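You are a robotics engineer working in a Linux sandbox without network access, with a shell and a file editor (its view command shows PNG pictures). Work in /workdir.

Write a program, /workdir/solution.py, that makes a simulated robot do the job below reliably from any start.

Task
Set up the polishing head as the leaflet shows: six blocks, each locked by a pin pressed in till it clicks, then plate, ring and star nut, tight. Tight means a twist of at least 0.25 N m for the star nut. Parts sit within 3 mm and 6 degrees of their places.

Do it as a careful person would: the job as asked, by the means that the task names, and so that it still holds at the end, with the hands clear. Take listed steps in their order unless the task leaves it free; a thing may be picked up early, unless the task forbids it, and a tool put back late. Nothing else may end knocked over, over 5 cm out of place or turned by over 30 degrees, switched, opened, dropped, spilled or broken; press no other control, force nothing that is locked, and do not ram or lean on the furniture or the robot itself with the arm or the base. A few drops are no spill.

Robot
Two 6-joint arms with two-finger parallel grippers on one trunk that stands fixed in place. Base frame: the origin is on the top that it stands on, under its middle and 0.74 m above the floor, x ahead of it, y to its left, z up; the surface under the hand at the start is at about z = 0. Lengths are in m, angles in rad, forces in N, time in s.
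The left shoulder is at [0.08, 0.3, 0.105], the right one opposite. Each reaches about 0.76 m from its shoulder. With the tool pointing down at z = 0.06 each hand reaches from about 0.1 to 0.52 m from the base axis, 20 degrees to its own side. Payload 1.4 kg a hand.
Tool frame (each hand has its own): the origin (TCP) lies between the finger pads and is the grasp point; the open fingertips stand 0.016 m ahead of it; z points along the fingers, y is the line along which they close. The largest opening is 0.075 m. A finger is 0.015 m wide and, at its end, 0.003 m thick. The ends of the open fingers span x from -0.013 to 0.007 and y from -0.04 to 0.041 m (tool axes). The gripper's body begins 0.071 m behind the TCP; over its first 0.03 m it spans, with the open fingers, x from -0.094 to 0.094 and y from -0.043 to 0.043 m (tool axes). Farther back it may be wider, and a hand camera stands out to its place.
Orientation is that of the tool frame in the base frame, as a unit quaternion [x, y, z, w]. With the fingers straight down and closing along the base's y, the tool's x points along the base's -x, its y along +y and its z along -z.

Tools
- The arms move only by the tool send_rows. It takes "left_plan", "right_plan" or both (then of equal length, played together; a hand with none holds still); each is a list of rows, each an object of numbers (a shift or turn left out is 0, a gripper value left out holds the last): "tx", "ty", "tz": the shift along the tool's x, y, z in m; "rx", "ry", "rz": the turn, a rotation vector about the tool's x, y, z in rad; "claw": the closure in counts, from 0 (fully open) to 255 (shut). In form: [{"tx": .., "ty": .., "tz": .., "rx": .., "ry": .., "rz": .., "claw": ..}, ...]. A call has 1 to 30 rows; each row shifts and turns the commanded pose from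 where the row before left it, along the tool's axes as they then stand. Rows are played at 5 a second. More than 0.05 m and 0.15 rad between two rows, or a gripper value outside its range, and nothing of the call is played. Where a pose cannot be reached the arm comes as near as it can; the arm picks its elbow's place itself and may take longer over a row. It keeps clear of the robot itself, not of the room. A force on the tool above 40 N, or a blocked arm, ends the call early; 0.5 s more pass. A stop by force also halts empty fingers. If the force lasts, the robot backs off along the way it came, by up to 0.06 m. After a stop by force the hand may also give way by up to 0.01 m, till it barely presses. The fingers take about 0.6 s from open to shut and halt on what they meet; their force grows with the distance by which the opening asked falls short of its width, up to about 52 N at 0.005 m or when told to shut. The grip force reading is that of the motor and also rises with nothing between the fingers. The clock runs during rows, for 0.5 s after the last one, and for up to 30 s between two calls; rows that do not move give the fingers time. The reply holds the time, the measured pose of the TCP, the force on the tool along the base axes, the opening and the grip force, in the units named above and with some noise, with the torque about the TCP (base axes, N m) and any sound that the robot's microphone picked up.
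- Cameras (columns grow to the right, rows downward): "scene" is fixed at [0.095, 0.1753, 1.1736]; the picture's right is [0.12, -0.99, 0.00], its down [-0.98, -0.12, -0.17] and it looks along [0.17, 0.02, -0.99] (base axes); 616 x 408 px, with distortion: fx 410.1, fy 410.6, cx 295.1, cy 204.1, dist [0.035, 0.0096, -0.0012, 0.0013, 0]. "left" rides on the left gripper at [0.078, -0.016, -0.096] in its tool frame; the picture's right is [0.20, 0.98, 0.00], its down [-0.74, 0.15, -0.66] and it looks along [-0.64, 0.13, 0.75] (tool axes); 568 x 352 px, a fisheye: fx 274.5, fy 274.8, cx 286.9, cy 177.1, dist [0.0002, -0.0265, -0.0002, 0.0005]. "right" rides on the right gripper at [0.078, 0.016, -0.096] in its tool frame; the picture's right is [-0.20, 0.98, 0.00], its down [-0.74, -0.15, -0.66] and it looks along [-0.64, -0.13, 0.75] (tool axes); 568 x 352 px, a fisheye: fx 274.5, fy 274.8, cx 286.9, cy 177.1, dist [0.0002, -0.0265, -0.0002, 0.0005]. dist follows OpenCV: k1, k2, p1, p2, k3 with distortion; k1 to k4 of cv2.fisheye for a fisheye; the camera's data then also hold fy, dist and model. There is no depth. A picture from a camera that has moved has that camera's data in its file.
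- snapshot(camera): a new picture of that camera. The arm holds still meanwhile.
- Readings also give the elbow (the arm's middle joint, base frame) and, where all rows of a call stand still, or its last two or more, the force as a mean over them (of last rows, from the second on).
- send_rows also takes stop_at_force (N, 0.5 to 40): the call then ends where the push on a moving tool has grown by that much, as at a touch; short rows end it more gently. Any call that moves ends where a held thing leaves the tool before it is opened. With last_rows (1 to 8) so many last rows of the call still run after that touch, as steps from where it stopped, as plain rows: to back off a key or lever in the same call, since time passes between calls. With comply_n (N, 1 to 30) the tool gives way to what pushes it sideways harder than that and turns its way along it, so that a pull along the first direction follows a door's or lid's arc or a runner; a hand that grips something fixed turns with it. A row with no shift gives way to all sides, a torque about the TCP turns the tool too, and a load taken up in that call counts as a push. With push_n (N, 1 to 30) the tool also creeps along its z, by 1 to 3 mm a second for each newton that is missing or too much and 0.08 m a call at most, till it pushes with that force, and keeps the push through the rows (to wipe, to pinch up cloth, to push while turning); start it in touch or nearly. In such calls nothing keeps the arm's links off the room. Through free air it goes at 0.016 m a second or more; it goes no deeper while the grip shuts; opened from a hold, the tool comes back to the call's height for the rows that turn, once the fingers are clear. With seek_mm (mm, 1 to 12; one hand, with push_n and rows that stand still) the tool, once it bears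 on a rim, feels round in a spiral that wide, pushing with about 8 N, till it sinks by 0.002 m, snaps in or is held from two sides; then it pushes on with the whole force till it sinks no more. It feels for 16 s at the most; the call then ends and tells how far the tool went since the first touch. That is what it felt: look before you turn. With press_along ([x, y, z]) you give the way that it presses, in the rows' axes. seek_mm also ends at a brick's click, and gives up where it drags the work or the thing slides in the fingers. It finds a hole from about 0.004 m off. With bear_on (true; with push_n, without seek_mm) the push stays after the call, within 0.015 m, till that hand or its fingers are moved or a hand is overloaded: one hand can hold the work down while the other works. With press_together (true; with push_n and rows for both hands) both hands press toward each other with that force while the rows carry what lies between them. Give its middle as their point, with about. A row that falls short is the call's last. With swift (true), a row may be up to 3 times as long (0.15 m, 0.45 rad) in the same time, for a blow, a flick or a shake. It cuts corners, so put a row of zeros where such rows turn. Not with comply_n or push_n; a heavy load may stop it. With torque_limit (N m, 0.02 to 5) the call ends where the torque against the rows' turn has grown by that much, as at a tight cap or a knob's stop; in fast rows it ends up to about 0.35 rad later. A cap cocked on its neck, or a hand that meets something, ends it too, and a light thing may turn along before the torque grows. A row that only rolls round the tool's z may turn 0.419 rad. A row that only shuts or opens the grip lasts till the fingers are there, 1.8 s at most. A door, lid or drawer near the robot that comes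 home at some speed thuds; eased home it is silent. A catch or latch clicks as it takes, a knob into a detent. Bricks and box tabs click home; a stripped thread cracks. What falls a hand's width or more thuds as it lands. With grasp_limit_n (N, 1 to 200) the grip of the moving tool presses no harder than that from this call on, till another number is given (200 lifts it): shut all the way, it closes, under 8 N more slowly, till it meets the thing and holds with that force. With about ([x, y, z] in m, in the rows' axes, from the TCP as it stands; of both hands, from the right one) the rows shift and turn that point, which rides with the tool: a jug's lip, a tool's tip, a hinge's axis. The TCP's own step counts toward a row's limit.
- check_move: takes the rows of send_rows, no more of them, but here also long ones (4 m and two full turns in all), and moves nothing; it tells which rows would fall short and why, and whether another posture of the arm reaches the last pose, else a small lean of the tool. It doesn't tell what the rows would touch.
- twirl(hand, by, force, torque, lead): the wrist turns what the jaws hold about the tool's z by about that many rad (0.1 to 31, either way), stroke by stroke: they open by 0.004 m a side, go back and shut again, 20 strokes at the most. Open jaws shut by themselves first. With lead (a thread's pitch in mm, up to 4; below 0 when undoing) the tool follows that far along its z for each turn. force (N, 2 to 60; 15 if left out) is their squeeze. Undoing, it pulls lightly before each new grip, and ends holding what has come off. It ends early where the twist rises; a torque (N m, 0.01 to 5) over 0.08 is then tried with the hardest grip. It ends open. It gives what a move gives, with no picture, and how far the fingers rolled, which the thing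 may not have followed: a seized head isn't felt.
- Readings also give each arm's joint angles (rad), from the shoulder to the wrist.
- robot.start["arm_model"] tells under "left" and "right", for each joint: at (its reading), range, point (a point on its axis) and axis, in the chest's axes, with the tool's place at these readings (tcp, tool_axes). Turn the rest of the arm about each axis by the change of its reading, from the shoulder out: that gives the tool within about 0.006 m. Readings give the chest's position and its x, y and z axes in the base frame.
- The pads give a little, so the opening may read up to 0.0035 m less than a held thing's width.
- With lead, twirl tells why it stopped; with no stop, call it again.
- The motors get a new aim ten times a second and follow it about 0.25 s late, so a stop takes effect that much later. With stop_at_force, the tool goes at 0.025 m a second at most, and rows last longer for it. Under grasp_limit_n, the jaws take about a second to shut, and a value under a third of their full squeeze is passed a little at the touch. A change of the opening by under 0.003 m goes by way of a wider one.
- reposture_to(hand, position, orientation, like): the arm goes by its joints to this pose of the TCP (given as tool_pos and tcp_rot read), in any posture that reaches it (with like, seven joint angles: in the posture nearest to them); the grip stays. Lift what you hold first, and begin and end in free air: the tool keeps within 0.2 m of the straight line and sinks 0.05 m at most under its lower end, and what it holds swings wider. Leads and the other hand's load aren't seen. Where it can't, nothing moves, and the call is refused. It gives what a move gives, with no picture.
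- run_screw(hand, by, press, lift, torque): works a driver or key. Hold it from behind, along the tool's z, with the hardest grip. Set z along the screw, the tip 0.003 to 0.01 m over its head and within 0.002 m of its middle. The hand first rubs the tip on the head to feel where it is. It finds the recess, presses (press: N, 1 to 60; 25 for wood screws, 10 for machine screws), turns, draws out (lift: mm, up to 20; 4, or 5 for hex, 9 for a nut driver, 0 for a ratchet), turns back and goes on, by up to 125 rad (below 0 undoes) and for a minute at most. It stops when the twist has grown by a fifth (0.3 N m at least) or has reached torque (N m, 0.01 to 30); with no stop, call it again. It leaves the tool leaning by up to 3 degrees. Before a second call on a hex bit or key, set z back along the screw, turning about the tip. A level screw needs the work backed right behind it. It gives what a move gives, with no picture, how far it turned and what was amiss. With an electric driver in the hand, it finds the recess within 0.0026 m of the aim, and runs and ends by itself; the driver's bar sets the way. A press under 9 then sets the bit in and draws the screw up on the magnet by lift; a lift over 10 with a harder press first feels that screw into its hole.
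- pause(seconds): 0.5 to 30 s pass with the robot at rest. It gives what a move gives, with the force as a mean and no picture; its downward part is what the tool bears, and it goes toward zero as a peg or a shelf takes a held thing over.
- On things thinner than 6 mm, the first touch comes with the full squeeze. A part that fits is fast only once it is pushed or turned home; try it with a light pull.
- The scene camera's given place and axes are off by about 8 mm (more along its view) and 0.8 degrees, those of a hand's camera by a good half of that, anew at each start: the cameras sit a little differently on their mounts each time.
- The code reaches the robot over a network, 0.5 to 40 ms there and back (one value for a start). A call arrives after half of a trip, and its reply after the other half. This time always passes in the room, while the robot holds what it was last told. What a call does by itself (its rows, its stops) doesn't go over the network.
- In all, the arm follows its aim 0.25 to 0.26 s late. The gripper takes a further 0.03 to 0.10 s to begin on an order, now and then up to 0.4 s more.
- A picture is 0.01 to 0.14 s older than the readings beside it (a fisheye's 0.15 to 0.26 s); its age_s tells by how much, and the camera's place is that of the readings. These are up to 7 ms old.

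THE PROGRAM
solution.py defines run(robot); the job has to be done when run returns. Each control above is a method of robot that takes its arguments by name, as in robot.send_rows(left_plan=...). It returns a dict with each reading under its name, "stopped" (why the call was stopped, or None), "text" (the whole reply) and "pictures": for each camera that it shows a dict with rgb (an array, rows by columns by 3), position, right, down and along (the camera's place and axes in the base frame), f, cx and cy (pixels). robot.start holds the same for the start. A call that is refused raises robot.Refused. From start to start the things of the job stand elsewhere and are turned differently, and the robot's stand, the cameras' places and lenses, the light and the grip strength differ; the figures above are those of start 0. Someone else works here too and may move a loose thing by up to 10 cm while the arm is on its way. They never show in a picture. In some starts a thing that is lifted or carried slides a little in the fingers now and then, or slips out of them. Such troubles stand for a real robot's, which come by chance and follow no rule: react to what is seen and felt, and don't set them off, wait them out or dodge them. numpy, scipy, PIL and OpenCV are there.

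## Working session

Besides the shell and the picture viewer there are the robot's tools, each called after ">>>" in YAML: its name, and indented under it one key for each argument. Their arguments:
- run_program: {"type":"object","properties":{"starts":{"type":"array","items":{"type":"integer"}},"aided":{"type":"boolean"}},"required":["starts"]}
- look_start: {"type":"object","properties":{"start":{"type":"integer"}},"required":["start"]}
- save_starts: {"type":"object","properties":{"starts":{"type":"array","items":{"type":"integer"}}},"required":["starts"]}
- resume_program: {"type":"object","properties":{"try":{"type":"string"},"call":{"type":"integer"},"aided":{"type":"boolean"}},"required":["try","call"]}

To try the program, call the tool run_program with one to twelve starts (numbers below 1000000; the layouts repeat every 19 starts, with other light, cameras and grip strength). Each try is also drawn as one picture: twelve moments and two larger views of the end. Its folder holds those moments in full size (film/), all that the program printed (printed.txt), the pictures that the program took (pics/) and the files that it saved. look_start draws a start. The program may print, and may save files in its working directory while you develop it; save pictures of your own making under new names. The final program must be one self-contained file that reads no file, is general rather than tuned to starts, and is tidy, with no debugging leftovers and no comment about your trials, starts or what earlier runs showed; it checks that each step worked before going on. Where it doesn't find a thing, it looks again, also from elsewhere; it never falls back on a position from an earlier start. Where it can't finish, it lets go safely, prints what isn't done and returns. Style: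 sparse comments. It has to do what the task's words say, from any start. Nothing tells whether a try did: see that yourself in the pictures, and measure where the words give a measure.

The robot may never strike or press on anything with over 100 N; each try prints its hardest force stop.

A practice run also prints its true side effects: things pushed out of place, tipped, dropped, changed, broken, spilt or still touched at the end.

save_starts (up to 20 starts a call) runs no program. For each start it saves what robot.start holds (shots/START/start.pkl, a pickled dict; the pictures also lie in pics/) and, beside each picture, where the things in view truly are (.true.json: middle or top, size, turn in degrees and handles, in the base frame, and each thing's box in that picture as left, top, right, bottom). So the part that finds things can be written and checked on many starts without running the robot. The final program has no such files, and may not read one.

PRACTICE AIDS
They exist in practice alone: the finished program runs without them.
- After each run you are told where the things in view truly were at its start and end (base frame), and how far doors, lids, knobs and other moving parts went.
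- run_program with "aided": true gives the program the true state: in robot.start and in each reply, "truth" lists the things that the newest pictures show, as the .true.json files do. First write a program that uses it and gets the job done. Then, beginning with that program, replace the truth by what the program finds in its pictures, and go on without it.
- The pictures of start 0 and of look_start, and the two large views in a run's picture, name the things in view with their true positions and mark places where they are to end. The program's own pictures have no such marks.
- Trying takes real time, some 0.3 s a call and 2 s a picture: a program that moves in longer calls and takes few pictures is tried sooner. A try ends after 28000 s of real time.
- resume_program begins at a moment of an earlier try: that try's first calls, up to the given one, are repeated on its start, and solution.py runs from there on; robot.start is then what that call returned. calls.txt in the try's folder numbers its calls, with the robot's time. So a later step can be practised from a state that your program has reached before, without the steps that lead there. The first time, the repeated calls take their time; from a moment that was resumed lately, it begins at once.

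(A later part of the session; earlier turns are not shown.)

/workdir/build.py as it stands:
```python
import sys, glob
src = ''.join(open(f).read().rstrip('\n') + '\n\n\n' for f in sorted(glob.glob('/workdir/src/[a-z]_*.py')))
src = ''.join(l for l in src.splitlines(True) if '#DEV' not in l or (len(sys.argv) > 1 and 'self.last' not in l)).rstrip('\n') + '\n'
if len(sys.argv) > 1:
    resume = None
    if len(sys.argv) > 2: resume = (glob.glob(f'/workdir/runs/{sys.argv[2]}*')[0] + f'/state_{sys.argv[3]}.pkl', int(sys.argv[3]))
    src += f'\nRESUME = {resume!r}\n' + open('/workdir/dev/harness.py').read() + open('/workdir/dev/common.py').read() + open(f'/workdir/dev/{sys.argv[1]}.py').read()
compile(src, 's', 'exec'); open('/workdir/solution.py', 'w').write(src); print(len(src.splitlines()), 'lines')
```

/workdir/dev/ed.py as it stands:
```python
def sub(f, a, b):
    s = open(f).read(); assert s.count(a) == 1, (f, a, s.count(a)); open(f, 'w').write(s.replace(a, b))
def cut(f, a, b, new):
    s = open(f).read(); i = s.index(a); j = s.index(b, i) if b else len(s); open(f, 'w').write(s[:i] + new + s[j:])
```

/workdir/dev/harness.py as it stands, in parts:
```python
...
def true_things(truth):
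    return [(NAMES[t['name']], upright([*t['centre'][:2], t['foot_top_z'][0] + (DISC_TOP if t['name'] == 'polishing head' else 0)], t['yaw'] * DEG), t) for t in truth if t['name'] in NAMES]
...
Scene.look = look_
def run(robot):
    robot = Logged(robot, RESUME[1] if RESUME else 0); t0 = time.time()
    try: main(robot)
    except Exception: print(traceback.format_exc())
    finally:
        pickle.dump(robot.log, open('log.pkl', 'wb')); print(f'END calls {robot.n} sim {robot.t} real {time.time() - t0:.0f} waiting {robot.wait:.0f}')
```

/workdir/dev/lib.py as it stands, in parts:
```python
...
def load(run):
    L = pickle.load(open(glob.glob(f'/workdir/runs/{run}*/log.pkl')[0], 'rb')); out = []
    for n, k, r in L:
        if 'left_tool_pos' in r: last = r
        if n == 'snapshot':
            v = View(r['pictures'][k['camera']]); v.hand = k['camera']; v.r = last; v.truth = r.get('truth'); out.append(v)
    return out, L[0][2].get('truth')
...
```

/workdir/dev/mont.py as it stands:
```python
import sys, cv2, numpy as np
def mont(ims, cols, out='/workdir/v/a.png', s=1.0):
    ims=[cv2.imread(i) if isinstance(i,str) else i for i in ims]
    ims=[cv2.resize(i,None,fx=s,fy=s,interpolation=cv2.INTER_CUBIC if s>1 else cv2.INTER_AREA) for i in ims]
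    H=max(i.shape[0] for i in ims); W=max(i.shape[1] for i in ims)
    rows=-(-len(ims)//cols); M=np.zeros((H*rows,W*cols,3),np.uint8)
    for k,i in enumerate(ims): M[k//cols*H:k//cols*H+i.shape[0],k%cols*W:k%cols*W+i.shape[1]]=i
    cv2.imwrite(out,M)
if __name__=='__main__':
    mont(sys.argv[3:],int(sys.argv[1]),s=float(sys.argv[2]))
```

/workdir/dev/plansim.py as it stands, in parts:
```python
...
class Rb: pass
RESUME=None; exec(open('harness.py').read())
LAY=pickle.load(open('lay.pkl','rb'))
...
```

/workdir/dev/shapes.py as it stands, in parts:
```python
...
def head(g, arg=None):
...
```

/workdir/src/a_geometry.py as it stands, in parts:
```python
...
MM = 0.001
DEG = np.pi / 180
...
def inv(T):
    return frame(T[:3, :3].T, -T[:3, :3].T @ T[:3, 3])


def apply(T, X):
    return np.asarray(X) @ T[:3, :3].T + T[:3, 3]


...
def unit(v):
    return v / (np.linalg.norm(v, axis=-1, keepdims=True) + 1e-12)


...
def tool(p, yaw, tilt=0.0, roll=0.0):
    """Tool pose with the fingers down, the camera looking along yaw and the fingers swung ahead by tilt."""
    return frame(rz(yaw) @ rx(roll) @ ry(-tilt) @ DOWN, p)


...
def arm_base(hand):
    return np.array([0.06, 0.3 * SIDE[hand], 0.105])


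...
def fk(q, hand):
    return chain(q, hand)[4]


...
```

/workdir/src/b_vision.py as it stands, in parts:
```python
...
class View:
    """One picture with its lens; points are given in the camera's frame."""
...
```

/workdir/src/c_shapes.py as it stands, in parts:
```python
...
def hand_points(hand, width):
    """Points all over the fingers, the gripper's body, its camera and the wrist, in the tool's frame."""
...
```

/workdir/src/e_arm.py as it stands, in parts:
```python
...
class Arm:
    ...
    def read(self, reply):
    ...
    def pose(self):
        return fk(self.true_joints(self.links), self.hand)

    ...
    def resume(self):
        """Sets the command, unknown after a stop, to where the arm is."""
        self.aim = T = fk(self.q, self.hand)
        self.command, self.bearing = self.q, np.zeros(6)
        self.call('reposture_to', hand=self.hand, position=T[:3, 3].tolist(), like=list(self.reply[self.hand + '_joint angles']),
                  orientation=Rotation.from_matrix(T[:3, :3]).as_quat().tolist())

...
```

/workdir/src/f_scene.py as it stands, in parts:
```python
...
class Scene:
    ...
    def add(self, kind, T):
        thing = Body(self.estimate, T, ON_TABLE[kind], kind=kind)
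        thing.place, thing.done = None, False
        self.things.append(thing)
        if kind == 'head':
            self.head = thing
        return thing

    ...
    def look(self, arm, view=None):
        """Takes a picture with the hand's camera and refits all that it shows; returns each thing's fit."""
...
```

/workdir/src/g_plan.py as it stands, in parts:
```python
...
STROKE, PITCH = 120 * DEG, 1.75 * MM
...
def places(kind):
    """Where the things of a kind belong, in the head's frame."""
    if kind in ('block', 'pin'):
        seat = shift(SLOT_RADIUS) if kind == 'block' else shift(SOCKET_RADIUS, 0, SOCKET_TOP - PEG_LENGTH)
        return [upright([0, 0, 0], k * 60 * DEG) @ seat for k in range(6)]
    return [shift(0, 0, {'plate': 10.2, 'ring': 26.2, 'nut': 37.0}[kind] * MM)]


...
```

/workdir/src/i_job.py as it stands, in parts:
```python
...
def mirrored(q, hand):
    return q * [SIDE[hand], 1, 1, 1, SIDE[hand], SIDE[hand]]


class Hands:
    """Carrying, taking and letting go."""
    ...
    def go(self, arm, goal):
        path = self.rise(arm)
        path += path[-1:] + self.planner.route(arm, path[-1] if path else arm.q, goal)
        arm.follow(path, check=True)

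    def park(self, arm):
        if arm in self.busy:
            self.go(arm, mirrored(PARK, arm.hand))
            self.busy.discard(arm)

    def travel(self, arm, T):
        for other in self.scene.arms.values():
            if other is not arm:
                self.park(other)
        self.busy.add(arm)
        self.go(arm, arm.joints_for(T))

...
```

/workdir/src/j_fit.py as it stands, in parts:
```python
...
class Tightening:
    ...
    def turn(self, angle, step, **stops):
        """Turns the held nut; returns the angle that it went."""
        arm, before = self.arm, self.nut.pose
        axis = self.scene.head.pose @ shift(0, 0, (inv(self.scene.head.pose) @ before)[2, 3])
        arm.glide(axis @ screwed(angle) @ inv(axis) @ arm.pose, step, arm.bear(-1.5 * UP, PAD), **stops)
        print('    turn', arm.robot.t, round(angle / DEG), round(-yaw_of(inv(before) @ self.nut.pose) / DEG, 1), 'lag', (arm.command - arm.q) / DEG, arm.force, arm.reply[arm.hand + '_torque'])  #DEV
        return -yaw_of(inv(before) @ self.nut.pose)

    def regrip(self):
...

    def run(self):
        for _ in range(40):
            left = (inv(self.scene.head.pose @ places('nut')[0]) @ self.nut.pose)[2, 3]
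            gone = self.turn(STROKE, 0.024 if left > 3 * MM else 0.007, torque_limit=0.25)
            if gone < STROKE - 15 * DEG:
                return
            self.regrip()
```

View /workdir/v/a.png

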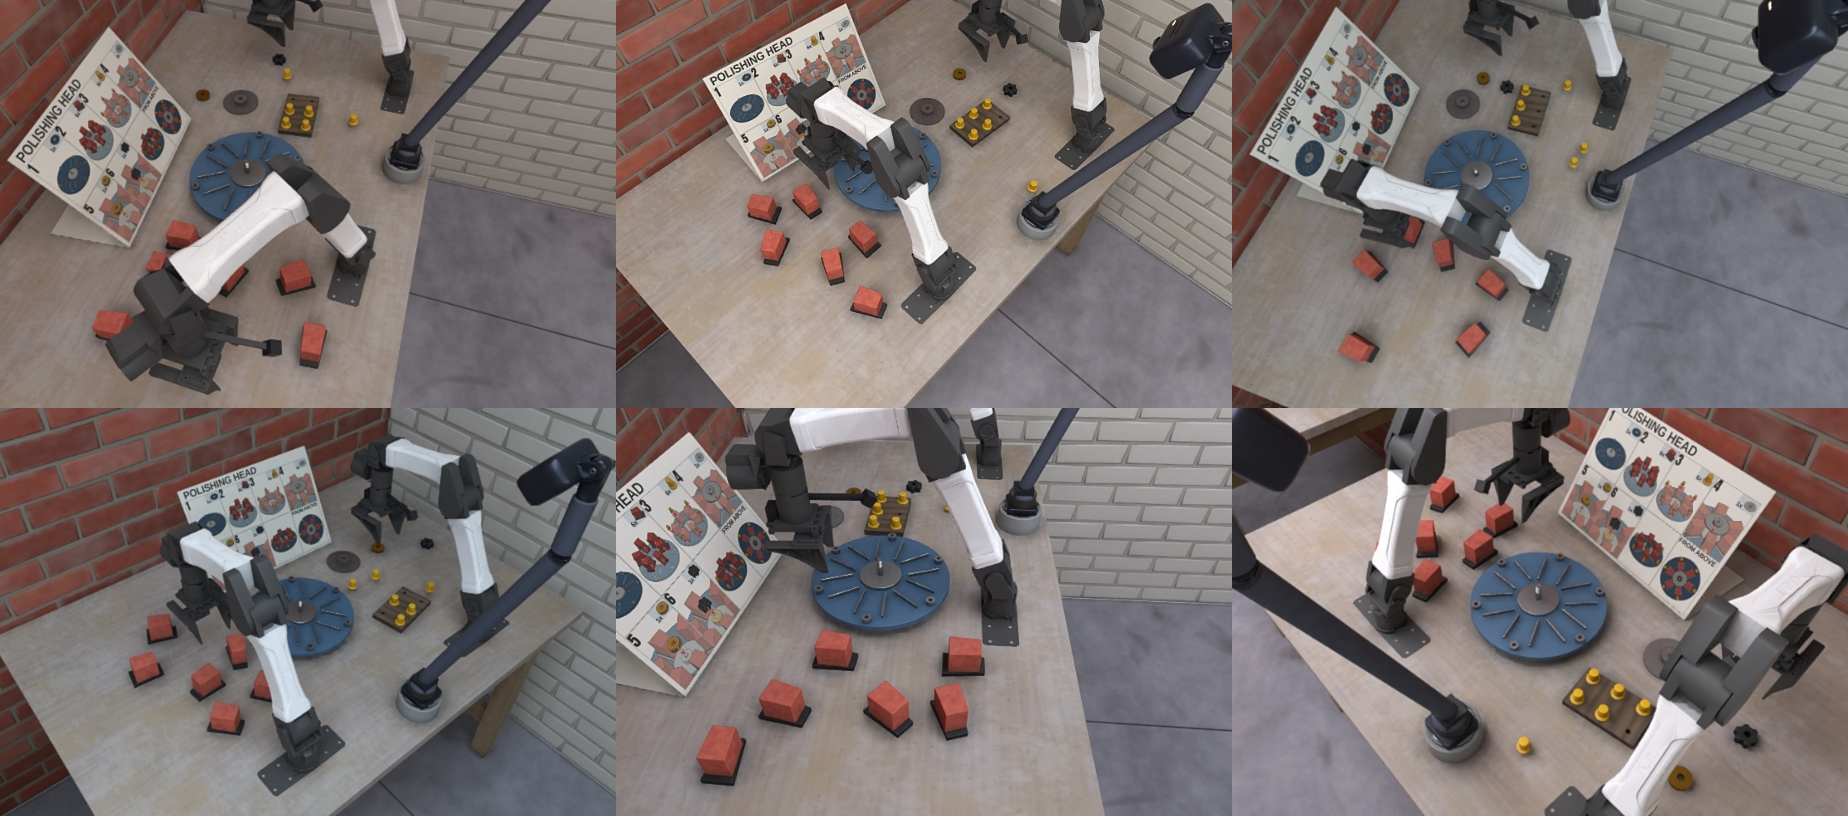

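```bash
cd /workdir; python3 - <<'E'
exec(open('dev/ed.py').read())
f='src/j_fit.py'
cut(f,"    def run(self):",None,'''    def tight(self):
        """Leans on the nut with the wrist. It is tight if it holds that twist without turning."""
        for _ in range(3):
            gone = self.turn(5 * DEG, 0.004)
            twist_read = self.arm.reply[self.arm.hand + '_torque'][2]
            if gone < 1.2 * DEG and twist_read > TIGHT:
                print(f'The star nut holds a twist of {twist_read:.2f} N m as read.')
                return True
        return False

    def run(self):
        for _ in range(30):
            left = (inv(self.scene.head.pose @ places('nut')[0]) @ self.nut.pose)[2, 3]
            gone = self.turn(STROKE, 0.026 if left > 2.8 * MM else 0.007, torque_limit=0.25)
            if gone < STROKE - 15 * DEG and self.tight():
                return True
            self.regrip()
        return False
''')
sub(f,"POISE = ","TIGHT = 0.5\nPOISE = ")
sub('src/g_plan.py',"'ring': 26.2, 'nut': 37.0","'ring': 26.4, 'nut': 37.5")
E
cat > dev/x15.py <<'E'
def main(robot):
    sc = Scene(robot); hs = Hands(sc); L = sc.arms['left']; R = sc.arms['right']; out = []
    for kind, T, t in true_things(robot.truth):
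        if kind == 'head': sc.add(kind, T)
    for a in (L, R): a.resume()
    for a in (L, R): hs.park(a)
    def shot(a, tag):
        r = robot.snapshot(camera=a.hand); out.append((tag, a.hand, a.command, {k: v for k, v in a.reply.items() if k != 'pictures'}, r['pictures'][a.hand], r.get('truth')))
        return View(r['pictures'][a.hand])
    out.append(('scene', robot.snapshot(camera='scene')))
    for a in (L, R): shot(a, 'park')
    H = sc.head.pose[:3, 3]
    for a in (R, L):
        d = H - arm_base(a.hand); y0 = np.arctan2(d[1], d[0]); r = min(np.linalg.norm(d[:2]) - .04, .36)
        for dy, z, tilt in ((0, .2, .2), (.7, .16, .2), (-.7, .16, .1)):
            T = tool([*(arm_base(a.hand)[:2] + r * unit(d[:2])), z], y0 + dy, tilt)
            hs.travel(a, T); sc.look(a, shot(a, 'head'))
        for q in ([-45, 5, 85, 78, 25, -90], [10, 5, 85, 78, 25, -90], [10, 5, 85, 78, -25, 90], [-45, 5, 85, 78, -25, 90],
                  [-60, -10, 100, 82, 0, 0], [-20, -10, 100, 82, 0, 0], [20, -10, 100, 82, 0, 0], [50, -14, 105, 82, 0, 30]):
            hs.go(a, mirrored(np.array(q) * DEG, a.hand)); shot(a, 'survey')
    pickle.dump((robot.start, out), open('survey.pkl', 'wb'))
E
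python3 build.py x15; cd dev; python3 - <<'E'
from lib import *
for q in ([-45, 5, 85, 78, 25, -90], [10, 5, 85, 78, 25, -90], [10, 5, 85, 78, -25, 90], [-45, 5, 85, 78, -25, 90],[-60, -10, 100, 82, 0, 0], [50, -14, 105, 82, 0, 30],[10, 5, 85, 78, 25, 90]):
    T=fk(np.array(q)*DEG,'left'); X=apply(T,hand_points('left',.075)); print(q,T[:3,3],'cam',apply(T,[.078,-.016,-.096]),'dir',T[:3,:3]@[-.64,.13,.75],X.min(0),X.max(0))
E
```

```text
1524 lines
[-45, 5, 85, 78, 25, -90] [0.372 0.144 0.226] cam [0.364 0.194 0.341] dir [ 0.044 -0.416 -0.902] [0.188 0.02  0.204] [0.409 0.221 0.461]
[10, 5, 85, 78, 25, -90] [0.367 0.466 0.226] cam [0.321 0.489 0.341] dir [ 0.365 -0.203 -0.902] [0.293 0.273 0.204] [0.435 0.515 0.461]
[10, 5, 85, 78, -25, 90] [0.405 0.249 0.226] cam [0.401 0.218 0.347] dir [ 0.024  0.271 -0.956] [0.297 0.192 0.204] [0.453 0.427 0.461]
[-45, 5, 85, 78, -25, 90] [ 0.216 -0.012  0.226] cam [ 0.188 -0.027  0.347] dir [ 0.236  0.136 -0.956] [ 0.161 -0.056  0.204] [0.34  0.172 0.461]
[-60, -10, 100, 82, 0, 0] [0.164 0.119 0.181] cam [0.105 0.189 0.265] dir [ 0.482 -0.574 -0.654] [0.079 0.023 0.165] [0.253 0.218 0.45 ]
[50, -14, 105, 82, 0, 30] [0.201 0.434 0.174] cam [0.196 0.346 0.262] dir [ 0.04   0.72  -0.685] [0.129 0.322 0.156] [0.267 0.528 0.443]
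[10, 5, 85, 78, 25, 90] [0.388 0.389 0.19 ] cam [0.412 0.28  0.246] dir [-0.197  0.876 -0.427] [0.304 0.246 0.166] [0.447 0.45  0.461]
```

```bash
cd /workdir; sed -i 's/\[-45, 5, 85, 78, 25, -90\], \[10, 5, 85, 78, 25, -90\], \[10, 5, 85, 78, -25, 90\], \[-45, 5, 85, 78, -25, 90\]/[-45, -2, 92, 80, 25, -90], [0, -2, 92, 80, 25, -90], [0, -2, 92, 80, -25, 90], [35, -2, 92, 80, -25, 90]/' dev/x15.py; python3 - <<'E'
exec(open('dev/ed.py').read())
f='dev/harness.py'
sub(f,"def run(robot):\n",'''_print = print
def print(*a, **k):
    with open('notes.txt', 'a') as f: _print(*a, **k, file=f)
    if not QUIET or str(a[0]).startswith(('END', 'Traceback', 'Not done', 'Done')): _print(*a, **k)
QUIET = False
def run(robot):
''')
sub('dev/k1.py',"exec(open('harness.py').read())","exec(open('harness.py').read()); print=_print")
sub('dev/plansim.py',"exec(open('harness.py').read())","exec(open('harness.py').read()); print=_print")
E
echo "QUIET = True" >> dev/x15.py; python3 build.py x15; cd dev; python3 - <<'E'
from lib import *
for q in ([-45, -2, 92, 80, 25, -90], [0, -2, 92, 80, 25, -90], [0, -2, 92, 80, -25, 90], [35, -2, 92, 80, -25, 90]):
    T=fk(np.array(q)*DEG,'left'); X=apply(T,hand_points('left',.075)); print(q,T[:3,3],'cam',apply(T,[.078,-.016,-.096]),'dir',T[:3,:3]@[-.64,.13,.75],X.min(0),X.max(0))
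E
```

```text
1530 lines
[-45, -2, 92, 80, 25, -90] [0.344 0.172 0.226] cam [0.339 0.219 0.341] dir [ 0.021 -0.393 -0.913] [0.165 0.042 0.204] [0.381 0.247 0.461]
[0, -2, 92, 80, 25, -90] [0.352 0.41  0.226] cam [0.315 0.44  0.341] dir [ 0.293 -0.263 -0.913] [0.274 0.228 0.204] [0.407 0.464 0.461]
[0, -2, 92, 80, -25, 90] [0.352 0.19  0.226] cam [0.346 0.16  0.347] dir [ 0.037  0.263 -0.958] [0.274 0.136 0.204] [0.407 0.372 0.461]
[35, -2, 92, 80, -25, 90] [0.362 0.377 0.226] cam [0.375 0.349 0.347] dir [-0.121  0.237 -0.958] [0.2   0.321 0.204] [0.404 0.527 0.461]
```

>>> run_program:
  starts: [1,2,4,5,7,9,11,12,13,15,17,18]
  aided: true

```text
start 1: the program ran to its end; ended at 125 s after 85 calls; force stops 0; side effects: none; picture: runs/030_start1/film.png
truly, at the start (base frame, m): polishing head middle [0.359, 0.152, 0.04], turned 97.0 degrees; abrasive block middle [0.167, 0.385, 0.029], turned -143.0 degrees; abrasive block middle [0.305, 0.418, 0.029], turned -103.0 degrees; abrasive block middle [0.095, 0.509, 0.029], turned -84.0 degrees; abrasive block middle [0.434, 0.362, 0.029], turned 2.0 degrees; abrasive block middle [0.437, 0.445, 0.029], turned 5.0 degrees; abrasive block middle [0.475, 0.589, 0.029], turned -172.0 degrees; clamp plate middle [0.483, -0.115, 0.008], turned -18.0 degrees; water ring middle [0.596, -0.106, 0.006], turned 69.0 degrees; lock pin middle [0.272, -0.058, 0.021], turned -83.0 degrees; lock pin middle [0.279, -0.112, 0.021], turned -83.0 degrees; lock pin middle [0.155, -0.12, 0.017], turned 143.0 degrees; lock pin middle [0.326, -0.052, 0.021], turned -83.0 degrees; lock pin middle [0.332, -0.106, 0.021], turned -83.0 degrees; lock pin middle [0.387, -0.253, 0.017], turned 106.0 degrees; star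 nut middle [0.435, -0.325, 0.008], turned 131.0 degrees
truly, at the end (base frame, m): polishing head middle [0.359, 0.152, 0.04], turned 97.0 degrees; abrasive block middle [0.167, 0.385, 0.029], turned -143.0 degrees; abrasive block middle [0.305, 0.418, 0.029], turned -103.0 degrees; abrasive block middle [0.095, 0.509, 0.029], turned -84.0 degrees; abrasive block middle [0.434, 0.362, 0.029], turned 2.0 degrees; abrasive block middle [0.437, 0.445, 0.029], turned 5.0 degrees; abrasive block middle [0.475, 0.589, 0.029], turned -172.0 degrees; clamp plate middle [0.483, -0.115, 0.008], turned -18.0 degrees; water ring middle [0.596, -0.106, 0.006], turned 69.0 degrees; lock pin middle [0.272, -0.058, 0.021], turned -83.0 degrees; lock pin middle [0.279, -0.112, 0.021], turned -83.0 degrees; lock pin middle [0.326, -0.052, 0.021], turned -83.0 degrees; lock pin middle [0.332, -0.106, 0.021], turned -83.0 degrees; lock pin middle [0.387, -0.253, 0.017], turned 106.0 degrees; star nut middle [0.435, -0.325, 0.008], turned 131.0 degrees; pin holder middle [0.305, -0.109, 0.007], turned -83.0 degrees
END calls 85 sim 124.8 real 213 waiting 208

start 2: the program ran to its end; ended at 125 s after 87 calls; force stops 0; side effects: none; picture: runs/030_start2/film.png
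truly, at the start (base frame, m): polishing head middle [0.294, -0.006, 0.04], turned -93.0 degrees; abrasive block middle [0.219, 0.2, 0.029], turned -149.0 degrees; abrasive block middle [0.278, 0.308, 0.029], turned -24.0 degrees; abrasive block middle [0.174, 0.428, 0.029], turned 172.0 degrees; abrasive block middle [0.38, 0.204, 0.029], turned 155.0 degrees; abrasive block middle [0.418, 0.323, 0.029], turned 32.0 degrees; abrasive block middle [0.472, 0.441, 0.029], turned -31.0 degrees; clamp plate middle [0.437, -0.229, 0.008], turned -94.0 degrees; water ring middle [0.461, -0.373, 0.006], turned -133.0 degrees; lock pin middle [0.26, -0.255, 0.021], turned -77.0 degrees; lock pin middle [0.312, -0.243, 0.021], turned -77.0 degrees; lock pin middle [0.325, -0.295, 0.021], turned -77.0 degrees; lock pin middle [0.338, -0.348, 0.021], turned -77.0 degrees; star nut middle [0.299, -0.466, 0.008], turned 101.0 degrees; pin holder middle [0.299, -0.302, 0.007], turned -77.0 degrees; leaflet middle [0.622, 0.05, 0.133], turned -94.0 degrees
truly, at the end (base frame, m): polishing head middle [0.294, -0.006, 0.04], turned -93.0 degrees; abrasive block middle [0.219, 0.2, 0.029], turned -149.0 degrees; abrasive block middle [0.278, 0.308, 0.029], turned -24.0 degrees; abrasive block middle [0.174, 0.428, 0.029], turned 172.0 degrees; abrasive block middle [0.38, 0.204, 0.029], turned 155.0 degrees; abrasive block middle [0.418, 0.323, 0.029], turned 32.0 degrees; abrasive block middle [0.472, 0.441, 0.029], turned -31.0 degrees; clamp plate middle [0.437, -0.229, 0.008], turned -94.0 degrees; water ring middle [0.461, -0.373, 0.006], turned -133.0 degrees; lock pin middle [0.26, -0.255, 0.021], turned -77.0 degrees; lock pin middle [0.196, -0.217, 0.017], turned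 -107.0 degrees; lock pin middle [0.312, -0.243, 0.021], turned -77.0 degrees; lock pin middle [0.325, -0.295, 0.021], turned -77.0 degrees; lock pin middle [0.338, -0.348, 0.021], turned -77.0 degrees; star nut middle [0.299, -0.466, 0.008], turned 101.0 degrees; pin holder middle [0.299, -0.302, 0.007], turned -77.0 degrees
END calls 87 sim 125.4 real 214 waiting 210

start 4: the program ran to its end; ended at 122 s after 85 calls; force stops 0; side effects: none; picture: runs/030_start4/film.png
truly, at the start (base frame, m): polishing head middle [0.389, 0.146, 0.04], turned -93.0 degrees; abrasive block middle [0.275, 0.343, 0.029], turned 179.0 degrees; abrasive block middle [0.272, 0.444, 0.029], turned -30.0 degrees; abrasive block middle [0.143, 0.45, 0.029], turned 24.0 degrees; abrasive block middle [0.455, 0.368, 0.029], turned -8.0 degrees; abrasive block middle [0.518, 0.461, 0.029], turned -148.0 degrees; abrasive block middle [0.413, 0.509, 0.029], turned -56.0 degrees; clamp plate middle [0.454, -0.081, 0.008], turned -102.0 degrees; water ring middle [0.482, -0.254, 0.006], turned 37.0 degrees; lock pin middle [0.292, -0.094, 0.021], turned -95.0 degrees; lock pin middle [0.287, -0.148, 0.021], turned -95.0 degrees; lock pin middle [0.07, -0.073, 0.017], turned -145.0 degrees; lock pin middle [0.346, -0.099, 0.021], turned -95.0 degrees; lock pin middle [0.341, -0.152, 0.021], turned -95.0 degrees; lock pin middle [0.337, -0.206, 0.021], turned -95.0 degrees; star nut middle [0.331, -0.307, 0.008], turned -160.0 degrees
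truly, at the end (base frame, m): polishing head middle [0.389, 0.146, 0.04], turned -93.0 degrees; abrasive block middle [0.275, 0.343, 0.029], turned 179.0 degrees; abrasive block middle [0.272, 0.444, 0.029], turned -30.0 degrees; abrasive block middle [0.143, 0.45, 0.029], turned 24.0 degrees; abrasive block middle [0.455, 0.368, 0.029], turned -8.0 degrees; abrasive block middle [0.518, 0.461, 0.029], turned -148.0 degrees; abrasive block middle [0.413, 0.509, 0.029], turned -56.0 degrees; clamp plate middle [0.454, -0.081, 0.008], turned -102.0 degrees; water ring middle [0.482, -0.254, 0.006], turned 37.0 degrees; lock pin middle [0.292, -0.094, 0.021], turned -95.0 degrees; lock pin middle [0.287, -0.148, 0.021], turned -95.0 degrees; lock pin middle [0.07, -0.073, 0.017], turned -145.0 degrees; lock pin middle [0.346, -0.099, 0.021], turned -95.0 degrees; lock pin middle [0.341, -0.152, 0.021], turned -95.0 degrees; lock pin middle [0.337, -0.206, 0.021], turned -95.0 degrees; star nut middle [0.331, -0.307, 0.008], turned -160.0 degrees
END calls 85 sim 121.8 real 202 waiting 198

start 5: the program ran to its end; ended at 121 s after 85 calls; force stops 0; side effects: none; picture: runs/030_start5/film.png
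truly, at the start (base frame, m): polishing head middle [0.356, 0.135, 0.04], turned -86.0 degrees; abrasive block middle [0.297, 0.344, 0.029], turned -172.0 degrees; abrasive block middle [0.133, 0.443, 0.029], turned 48.0 degrees; abrasive block middle [0.274, 0.456, 0.029], turned 34.0 degrees; abrasive block middle [0.474, 0.361, 0.029], turned -110.0 degrees; abrasive block middle [0.476, 0.465, 0.029], turned 23.0 degrees; abrasive block middle [0.499, 0.606, 0.029], turned -163.0 degrees; clamp plate middle [0.422, -0.125, 0.008], turned 89.0 degrees; water ring middle [0.504, -0.248, 0.006], turned -5.0 degrees; lock pin middle [0.279, -0.057, 0.021], turned -95.0 degrees; lock pin middle [0.274, -0.11, 0.021], turned -95.0 degrees; lock pin middle [0.115, -0.167, 0.017], turned -130.0 degrees; lock pin middle [0.333, -0.062, 0.021], turned -95.0 degrees; lock pin middle [0.328, -0.116, 0.021], turned -95.0 degrees; lock pin middle [0.323, -0.169, 0.021], turned -95.0 degrees; star nut middle [0.423, -0.297, 0.008], turned 142.0 degrees
truly, at the end (base frame, m): polishing head middle [0.356, 0.135, 0.04], turned -86.0 degrees; abrasive block middle [0.297, 0.344, 0.029], turned -172.0 degrees; abrasive block middle [0.133, 0.443, 0.029], turned 48.0 degrees; abrasive block middle [0.274, 0.456, 0.029], turned 34.0 degrees; abrasive block middle [0.474, 0.361, 0.029], turned -110.0 degrees; abrasive block middle [0.476, 0.465, 0.029], turned 23.0 degrees; abrasive block middle [0.499, 0.606, 0.029], turned -163.0 degrees; clamp plate middle [0.422, -0.125, 0.008], turned 89.0 degrees; water ring middle [0.504, -0.248, 0.006], turned -5.0 degrees; lock pin middle [0.279, -0.057, 0.021], turned -95.0 degrees; lock pin middle [0.274, -0.11, 0.021], turned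 -95.0 degrees; lock pin middle [0.115, -0.167, 0.017], turned -130.0 degrees; lock pin middle [0.333, -0.062, 0.021], turned -95.0 degrees; lock pin middle [0.328, -0.116, 0.021], turned -95.0 degrees; lock pin middle [0.323, -0.169, 0.021], turned -95.0 degrees; star nut middle [0.423, -0.297, 0.008], turned 142.0 degrees
END calls 85 sim 120.8 real 211 waiting 206

start 7: the program ran to its end; ended at 122 s after 85 calls; force stops 0; side effects: none; picture: runs/030_start7/film.png
truly, at the start (base frame, m): polishing head middle [0.34, 0.082, 0.04], turned -89.0 degrees; abrasive block middle [0.337, 0.31, 0.029], turned -56.0 degrees; abrasive block middle [0.193, 0.341, 0.029], turned -19.0 degrees; abrasive block middle [0.19, 0.473, 0.029], turned 64.0 degrees; abrasive block middle [0.446, 0.281, 0.029], turned 88.0 degrees; abrasive block middle [0.5, 0.401, 0.029], turned -20.0 degrees; abrasive block middle [0.432, 0.584, 0.029], turned -5.0 degrees; clamp plate middle [0.477, -0.134, 0.008], turned -86.0 degrees; water ring middle [0.453, -0.237, 0.006], turned 159.0 degrees; lock pin middle [0.105, -0.056, 0.017], turned -28.0 degrees; lock pin middle [0.093, -0.109, 0.017], turned 152.0 degrees; lock pin middle [0.201, -0.293, 0.017], turned -83.0 degrees; lock pin middle [0.304, -0.123, 0.021], turned -86.0 degrees; lock pin middle [0.308, -0.176, 0.021], turned -86.0 degrees; lock pin middle [0.312, -0.23, 0.021], turned -86.0 degrees; star nut middle [0.373, -0.232, 0.008], turned 91.0 degrees
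truly, at the end (base frame, m): polishing head middle [0.34, 0.082, 0.04], turned -89.0 degrees; abrasive block middle [0.337, 0.31, 0.029], turned -56.0 degrees; abrasive block middle [0.193, 0.341, 0.029], turned -19.0 degrees; abrasive block middle [0.19, 0.473, 0.029], turned 64.0 degrees; abrasive block middle [0.446, 0.281, 0.029], turned 88.0 degrees; abrasive block middle [0.5, 0.401, 0.029], turned -20.0 degrees; abrasive block middle [0.432, 0.584, 0.029], turned -5.0 degrees; clamp plate middle [0.477, -0.134, 0.008], turned -86.0 degrees; water ring middle [0.453, -0.237, 0.006], turned 159.0 degrees; lock pin middle [0.105, -0.056, 0.017], turned -28.0 degrees; lock pin middle [0.093, -0.109, 0.017], turned 152.0 degrees; lock pin middle [0.201, -0.293, 0.017], turned -83.0 degrees; lock pin middle [0.304, -0.123, 0.021], turned -86.0 degrees; lock pin middle [0.308, -0.176, 0.021], turned -86.0 degrees; lock pin middle [0.312, -0.23, 0.021], turned -86.0 degrees; star nut middle [0.373, -0.232, 0.008], turned 91.0 degrees
END calls 85 sim 122.0 real 221 waiting 218

start 9: the program ran to its end; ended at 125 s after 85 calls; force stops 0; side effects: none; picture: runs/030_start9/film.png
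truly, at the start (base frame, m): polishing head middle [0.305, 0.106, 0.04], turned -92.0 degrees; abrasive block middle [0.271, 0.305, 0.029], turned 3.0 degrees; abrasive block middle [0.256, 0.439, 0.029], turned -34.0 degrees; abrasive block middle [0.118, 0.452, 0.029], turned -170.0 degrees; abrasive block middle [0.466, 0.318, 0.029], turned -26.0 degrees; abrasive block middle [0.4, 0.4, 0.029], turned 5.0 degrees; abrasive block middle [0.44, 0.477, 0.029], turned 165.0 degrees; clamp plate middle [0.481, -0.145, 0.008], turned 179.0 degrees; water ring middle [0.554, -0.254, 0.006], turned 35.0 degrees; lock pin middle [0.215, -0.122, 0.021], turned -120.0 degrees; lock pin middle [0.188, -0.169, 0.021], turned -120.0 degrees; lock pin middle [0.161, -0.216, 0.021], turned -120.0 degrees; lock pin middle [0.333, -0.126, 0.017], turned -33.0 degrees; lock pin middle [0.374, -0.196, 0.017], turned 65.0 degrees; lock pin middle [0.208, -0.243, 0.021], turned -120.0 degrees; star nut middle [0.464, -0.281, 0.008], turned -126.0 degrees
truly, at the end (base frame, m): polishing head middle [0.305, 0.106, 0.04], turned -92.0 degrees; abrasive block middle [0.271, 0.305, 0.029], turned 3.0 degrees; abrasive block middle [0.256, 0.439, 0.029], turned -34.0 degrees; abrasive block middle [0.118, 0.452, 0.029], turned -170.0 degrees; abrasive block middle [0.466, 0.318, 0.029], turned -26.0 degrees; abrasive block middle [0.4, 0.4, 0.029], turned 5.0 degrees; abrasive block middle [0.44, 0.477, 0.029], turned 165.0 degrees; clamp plate middle [0.481, -0.145, 0.008], turned 179.0 degrees; water ring middle [0.554, -0.254, 0.006], turned 35.0 degrees; lock pin middle [0.215, -0.122, 0.021], turned -120.0 degrees; lock pin middle [0.188, -0.169, 0.021], turned -120.0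 degrees; lock pin middle [0.161, -0.216, 0.021], turned -120.0 degrees; lock pin middle [0.333, -0.126, 0.017], turned -33.0 degrees; lock pin middle [0.374, -0.196, 0.017], turned 65.0 degrees; lock pin middle [0.208, -0.243, 0.021], turned -120.0 degrees; star nut middle [0.464, -0.281, 0.008], turned -126.0 degrees
END calls 85 sim 124.6 real 214 waiting 209

start 11: the program ran to its end; ended at 125 s after 87 calls; force stops 0; side effects: none; picture: runs/030_start11/film.png
truly, at the start (base frame, m): polishing head middle [0.384, 0.039, 0.04], turned -89.0 degrees; abrasive block middle [0.242, 0.253, 0.029], turned 32.0 degrees; abrasive block middle [0.231, 0.38, 0.029], turned 38.0 degrees; abrasive block middle [0.347, 0.357, 0.029], turned -84.0 degrees; abrasive block middle [0.381, 0.243, 0.029], turned -25.0 degrees; abrasive block middle [0.567, 0.353, 0.029], turned 65.0 degrees; abrasive block middle [0.473, 0.449, 0.029], turned 78.0 degrees; clamp plate middle [0.495, -0.222, 0.008], turned 94.0 degrees; water ring middle [0.474, -0.347, 0.006], turned -116.0 degrees; lock pin middle [0.205, -0.157, 0.021], turned -80.0 degrees; lock pin middle [0.214, -0.21, 0.021], turned -80.0 degrees; lock pin middle [0.245, -0.323, 0.017], turned -91.0 degrees; lock pin middle [0.391, -0.16, 0.017], turned 163.0 degrees; lock pin middle [0.267, -0.201, 0.021], turned -80.0 degrees; lock pin middle [0.379, -0.241, 0.017], turned 4.0 degrees; star nut middle [0.393, -0.481, 0.008], turned 28.0 degrees
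truly, at the end (base frame, m): polishing head middle [0.384, 0.039, 0.04], turned -89.0 degrees; abrasive block middle [0.242, 0.253, 0.029], turned 32.0 degrees; abrasive block middle [0.231, 0.38, 0.029], turned 38.0 degrees; abrasive block middle [0.347, 0.357, 0.029], turned -84.0 degrees; abrasive block middle [0.381, 0.243, 0.029], turned -25.0 degrees; abrasive block middle [0.567, 0.353, 0.029], turned 65.0 degrees; abrasive block middle [0.473, 0.449, 0.029], turned 78.0 degrees; clamp plate middle [0.495, -0.222, 0.008], turned 94.0 degrees; water ring middle [0.474, -0.347, 0.006], turned -116.0 degrees; lock pin middle [0.205, -0.157, 0.021], turned -80.0 degrees; lock pin middle [0.214, -0.21, 0.021], turned -80.0 degrees; lock pin middle [0.245, -0.323, 0.017], turned -91.0 degrees; lock pin middle [0.391, -0.16, 0.017], turned 163.0 degrees; lock pin middle [0.267, -0.201, 0.021], turned -80.0 degrees; lock pin middle [0.379, -0.241, 0.017], turned 4.0 degrees; star nut middle [0.393, -0.481, 0.008], turned 28.0 degrees
END calls 87 sim 125.3 real 213 waiting 209

start 12: the program ran to its end; ended at 123 s after 85 calls; force stops 0; side effects: none; picture: runs/030_start12/film.png
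truly, at the start (base frame, m): polishing head middle [0.352, 0.144, 0.04], turned 175.0 degrees; abrasive block middle [0.293, 0.391, 0.029], turned 174.0 degrees; abrasive block middle [0.233, 0.511, 0.029], turned -57.0 degrees; abrasive block middle [0.283, 0.656, 0.029], turned -178.0 degrees; abrasive block middle [0.419, 0.384, 0.029], turned -151.0 degrees; abrasive block middle [0.34, 0.511, 0.029], turned -71.0 degrees; abrasive block middle [0.49, 0.548, 0.029], turned 36.0 degrees; clamp plate middle [0.501, -0.105, 0.008], turned -170.0 degrees; water ring middle [0.456, -0.236, 0.006], turned -165.0 degrees; lock pin middle [0.235, -0.143, 0.017], turned 145.0 degrees; lock pin middle [0.106, -0.018, 0.017], turned 86.0 degrees; lock pin middle [0.143, -0.137, 0.017], turned -153.0 degrees; lock pin middle [0.376, -0.085, 0.021], turned -102.0 degrees; lock pin middle [0.365, -0.138, 0.021], turned -102.0 degrees; lock pin middle [0.353, -0.191, 0.021], turned -102.0 degrees; star nut middle [0.405, -0.321, 0.008], turned 128.0 degrees
truly, at the end (base frame, m): polishing head middle [0.352, 0.144, 0.04], turned 175.0 degrees; abrasive block middle [0.293, 0.391, 0.029], turned 174.0 degrees; abrasive block middle [0.233, 0.511, 0.029], turned -57.0 degrees; abrasive block middle [0.283, 0.656, 0.029], turned -178.0 degrees; abrasive block middle [0.419, 0.384, 0.029], turned -151.0 degrees; abrasive block middle [0.34, 0.511, 0.029], turned -71.0 degrees; abrasive block middle [0.49, 0.548, 0.029], turned 36.0 degrees; clamp plate middle [0.501, -0.105, 0.008], turned -170.0 degrees; water ring middle [0.456, -0.236, 0.006], turned -165.0 degrees; lock pin middle [0.235, -0.143, 0.017], turned 145.0 degrees; lock pin middle [0.106, -0.018, 0.017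], turned 86.0 degrees; lock pin middle [0.143, -0.137, 0.017], turned -153.0 degrees; lock pin middle [0.376, -0.085, 0.021], turned -102.0 degrees; lock pin middle [0.365, -0.138, 0.021], turned -102.0 degrees; lock pin middle [0.353, -0.191, 0.021], turned -102.0 degrees; star nut middle [0.405, -0.321, 0.008], turned 128.0 degrees
END calls 85 sim 123.3 real 222 waiting 219

start 13: the program ran to its end; ended at 120 s after 85 calls; force stops 0; side effects: none; picture: runs/030_start13/film.png
truly, at the start (base frame, m): polishing head middle [0.303, 0.253, 0.04], turned -95.0 degrees; abrasive block middle [0.131, 0.456, 0.029], turned 0.0 degrees; abrasive block middle [0.253, 0.573, 0.029], turned -41.0 degrees; abrasive block middle [0.152, 0.568, 0.029], turned -72.0 degrees; abrasive block middle [0.363, 0.457, 0.029], turned -6.0 degrees; abrasive block middle [0.426, 0.575, 0.029], turned -15.0 degrees; abrasive block middle [0.496, 0.669, 0.029], turned 88.0 degrees; clamp plate middle [0.475, 0.006, 0.008], turned -107.0 degrees; water ring middle [0.416, -0.1, 0.006], turned 166.0 degrees; lock pin middle [0.291, 0.052, 0.021], turned -93.0 degrees; lock pin middle [0.284, -0.056, 0.021], turned -93.0 degrees; lock pin middle [0.345, 0.048, 0.021], turned -93.0 degrees; lock pin middle [0.341, -0.005, 0.021], turned -93.0 degrees; lock pin middle [0.338, -0.059, 0.021], turned -93.0 degrees; star nut middle [0.262, -0.14, 0.008], turned -160.0 degrees; leaflet middle [0.666, 0.333, 0.133], turned -99.0 degrees
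truly, at the end (base frame, m): polishing head middle [0.303, 0.253, 0.04], turned -95.0 degrees; abrasive block middle [0.131, 0.456, 0.029], turned 0.0 degrees; abrasive block middle [0.253, 0.573, 0.029], turned -41.0 degrees; abrasive block middle [0.152, 0.568, 0.029], turned -72.0 degrees; abrasive block middle [0.363, 0.457, 0.029], turned -6.0 degrees; abrasive block middle [0.426, 0.575, 0.029], turned -15.0 degrees; abrasive block middle [0.496, 0.669, 0.029], turned 88.0 degrees; clamp plate middle [0.475, 0.006, 0.008], turned -107.0 degrees; water ring middle [0.416, -0.1, 0.006], turned 166.0 degrees; star nut middle [0.262, -0.14, 0.008], turned -160.0 degrees; pin holder middle [0.314, -0.004, 0.007], turned -93.0 degrees
END calls 85 sim 119.5 real 213 waiting 209

start 15: the program ran to its end; ended at 123 s after 85 calls; force stops 0; side effects: none; picture: runs/030_start15/film.png
truly, at the start (base frame, m): polishing head middle [0.346, 0.157, 0.04], turned -91.0 degrees; abrasive block middle [0.361, 0.374, 0.029], turned 7.0 degrees; abrasive block middle [0.231, 0.367, 0.029], turned -161.0 degrees; abrasive block middle [0.27, 0.472, 0.029], turned -39.0 degrees; abrasive block middle [0.496, 0.358, 0.029], turned 174.0 degrees; abrasive block middle [0.498, 0.473, 0.029], turned 74.0 degrees; abrasive block middle [0.4, 0.547, 0.029], turned -10.0 degrees; clamp plate middle [0.414, -0.069, 0.008], turned -101.0 degrees; water ring middle [0.516, -0.162, 0.006], turned 13.0 degrees; lock pin middle [0.167, -0.055, 0.021], turned -111.0 degrees; lock pin middle [0.148, -0.106, 0.021], turned -111.0 degrees; lock pin middle [0.129, -0.156, 0.021], turned -111.0 degrees; lock pin middle [0.218, -0.074, 0.021], turned -111.0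 degrees; lock pin middle [0.199, -0.125, 0.021], turned -111.0 degrees; lock pin middle [0.18, -0.175, 0.021], turned -111.0 degrees; star nut middle [0.364, -0.212, 0.008], turned 61.0 degrees
truly, at the end (base frame, m): polishing head middle [0.346, 0.157, 0.04], turned -91.0 degrees; abrasive block middle [0.361, 0.374, 0.029], turned 7.0 degrees; abrasive block middle [0.231, 0.367, 0.029], turned -161.0 degrees; abrasive block middle [0.27, 0.472, 0.029], turned -39.0 degrees; abrasive block middle [0.496, 0.358, 0.029], turned 174.0 degrees; abrasive block middle [0.498, 0.473, 0.029], turned 74.0 degrees; abrasive block middle [0.4, 0.547, 0.029], turned -10.0 degrees; clamp plate middle [0.414, -0.069, 0.008], turned -101.0 degrees; water ring middle [0.516, -0.162, 0.006], turned 13.0 degrees; lock pin middle [0.167, -0.055, 0.021], turned -111.0 degrees; lock pin middle [0.218, -0.074, 0.021], turned -111.0 degrees; star nut middle [0.364, -0.212, 0.008], turned 61.0 degrees; pin holder middle [0.174, -0.115, 0.007], turned -111.0 degrees
END calls 85 sim 123.2 real 208 waiting 205

start 17: the program ran to its end; ended at 122 s after 85 calls; force stops 0; side effects: none; picture: runs/030_start17/film.png
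truly, at the start (base frame, m): polishing head middle [0.309, 0.115, 0.04], turned -94.0 degrees; abrasive block middle [0.173, 0.321, 0.029], turned 21.0 degrees; abrasive block middle [0.248, 0.429, 0.029], turned -128.0 degrees; abrasive block middle [0.315, 0.32, 0.029], turned 7.0 degrees; abrasive block middle [0.413, 0.364, 0.029], turned 0.0 degrees; abrasive block middle [0.369, 0.531, 0.029], turned 22.0 degrees; clamp plate middle [0.415, -0.153, 0.008], turned -68.0 degrees; water ring middle [0.236, -0.316, 0.006], turned 118.0 degrees; lock pin middle [0.212, -0.098, 0.021], turned -79.0 degrees; lock pin middle [0.222, -0.151, 0.021], turned -79.0 degrees; lock pin middle [0.076, -0.1, 0.017], turned 74.0 degrees; lock pin middle [0.265, -0.087, 0.021], turned -79.0 degrees; lock pin middle [0.275, -0.14, 0.021], turned -79.0 degrees; lock pin middle [0.285, -0.194, 0.021], turned -79.0 degrees; star nut middle [0.383, -0.346, 0.008], turned 37.0 degrees; pin holder middle [0.248, -0.146, 0.007], turned -79.0 degrees
truly, at the end (base frame, m): polishing head middle [0.309, 0.115, 0.04], turned -94.0 degrees; abrasive block middle [0.173, 0.321, 0.029], turned 21.0 degrees; abrasive block middle [0.142, 0.43, 0.029], turned 51.0 degrees; abrasive block middle [0.248, 0.429, 0.029], turned -128.0 degrees; abrasive block middle [0.315, 0.32, 0.029], turned 7.0 degrees; abrasive block middle [0.413, 0.364, 0.029], turned 0.0 degrees; abrasive block middle [0.369, 0.531, 0.029], turned 22.0 degrees; clamp plate middle [0.415, -0.153, 0.008], turned -68.0 degrees; water ring middle [0.236, -0.316, 0.006], turned 118.0 degrees; lock pin middle [0.212, -0.098, 0.021], turned -79.0 degrees; lock pin middle [0.222, -0.151, 0.021], turned -79.0 degrees;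 lock pin middle [0.076, -0.1, 0.017], turned 74.0 degrees; lock pin middle [0.265, -0.087, 0.021], turned -79.0 degrees; lock pin middle [0.275, -0.14, 0.021], turned -79.0 degrees; lock pin middle [0.285, -0.194, 0.021], turned -79.0 degrees; star nut middle [0.383, -0.346, 0.008], turned 37.0 degrees
END calls 85 sim 122.4 real 215 waiting 211

start 18: the program ran to its end; ended at 123 s after 85 calls; force stops 0; side effects: none; picture: runs/030_start18/film.png
truly, at the start (base frame, m): polishing head middle [0.34, 0.15, 0.04], turned -90.0 degrees; abrasive block middle [0.29, 0.372, 0.029], turned 3.0 degrees; abrasive block middle [0.322, 0.503, 0.029], turned -38.0 degrees; abrasive block middle [0.147, 0.5, 0.029], turned 173.0 degrees; abrasive block middle [0.409, 0.377, 0.029], turned 35.0 degrees; abrasive block middle [0.464, 0.504, 0.029], turned 114.0 degrees; abrasive block middle [0.493, 0.649, 0.029], turned -88.0 degrees; clamp plate middle [0.503, -0.07, 0.008], turned -98.0 degrees; water ring middle [0.485, -0.209, 0.006], turned 129.0 degrees; lock pin middle [0.266, -0.029, 0.021], turned -90.0 degrees; lock pin middle [0.115, -0.007, 0.017], turned 131.0 degrees; lock pin middle [0.265, -0.137, 0.021], turned -90.0 degrees; lock pin middle [0.385, -0.025, 0.017], turned 174.0 degrees; lock pin middle [0.377, -0.078, 0.017], turned -117.0 degrees; lock pin middle [0.319, -0.137, 0.021], turned -90.0 degrees; star nut middle [0.42, -0.285, 0.008], turned 160.0 degrees
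truly, at the end (base frame, m): polishing head middle [0.34, 0.15, 0.04], turned -90.0 degrees; abrasive block middle [0.29, 0.372, 0.029], turned 3.0 degrees; abrasive block middle [0.322, 0.503, 0.029], turned -38.0 degrees; abrasive block middle [0.147, 0.5, 0.029], turned 173.0 degrees; abrasive block middle [0.409, 0.377, 0.029], turned 35.0 degrees; abrasive block middle [0.464, 0.504, 0.029], turned 114.0 degrees; abrasive block middle [0.493, 0.649, 0.029], turned -88.0 degrees; clamp plate middle [0.503, -0.07, 0.008], turned -98.0 degrees; water ring middle [0.485, -0.209, 0.006], turned 129.0 degrees; lock pin middle [0.266, -0.029, 0.021], turned -90.0 degrees; lock pin middle [0.115, -0.007, 0.017], turned 131.0 degrees; lock pin middle [0.265, -0.137, 0.021], turned -90.0 degrees; lock pin middle [0.385, -0.025, 0.017], turned 174.0 degrees; lock pin middle [0.377, -0.078, 0.017], turned -117.0 degrees; lock pin middle [0.319, -0.137, 0.021], turned -90.0 degrees; star nut middle [0.42, -0.285, 0.008], turned 160.0 degrees
END calls 85 sim 123.4 real 211 waiting 207
```

```bash
cd /workdir; for d in runs/030*; do echo -n "$(stat -c '%y' $d/log.pkl | cut -c12-19) "; done; echo; cd dev; python3 - <<'E'
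from lib import *
st,out=pickle.load(open('/workdir/runs/030_start7/survey.pkl','rb'))
ims=[np.asarray(o[4]['rgb'])[...,::-1] for o in out if o[0]=='survey']
ims=[ims[i] for i in (0,1,2,3,4,5,8,9,10,11,12,13)]
cv2.imwrite('/workdir/v/a.png',np.vstack([np.hstack(ims[i:i+3]) for i in range(0,12,3)]))
E
```

```text
21:22:47 21:23:19 21:22:32 21:22:46 21:23:14 21:22:25 21:22:21 21:23:20 21:23:08 21:22:46 21:22:32 21:22:47 
```

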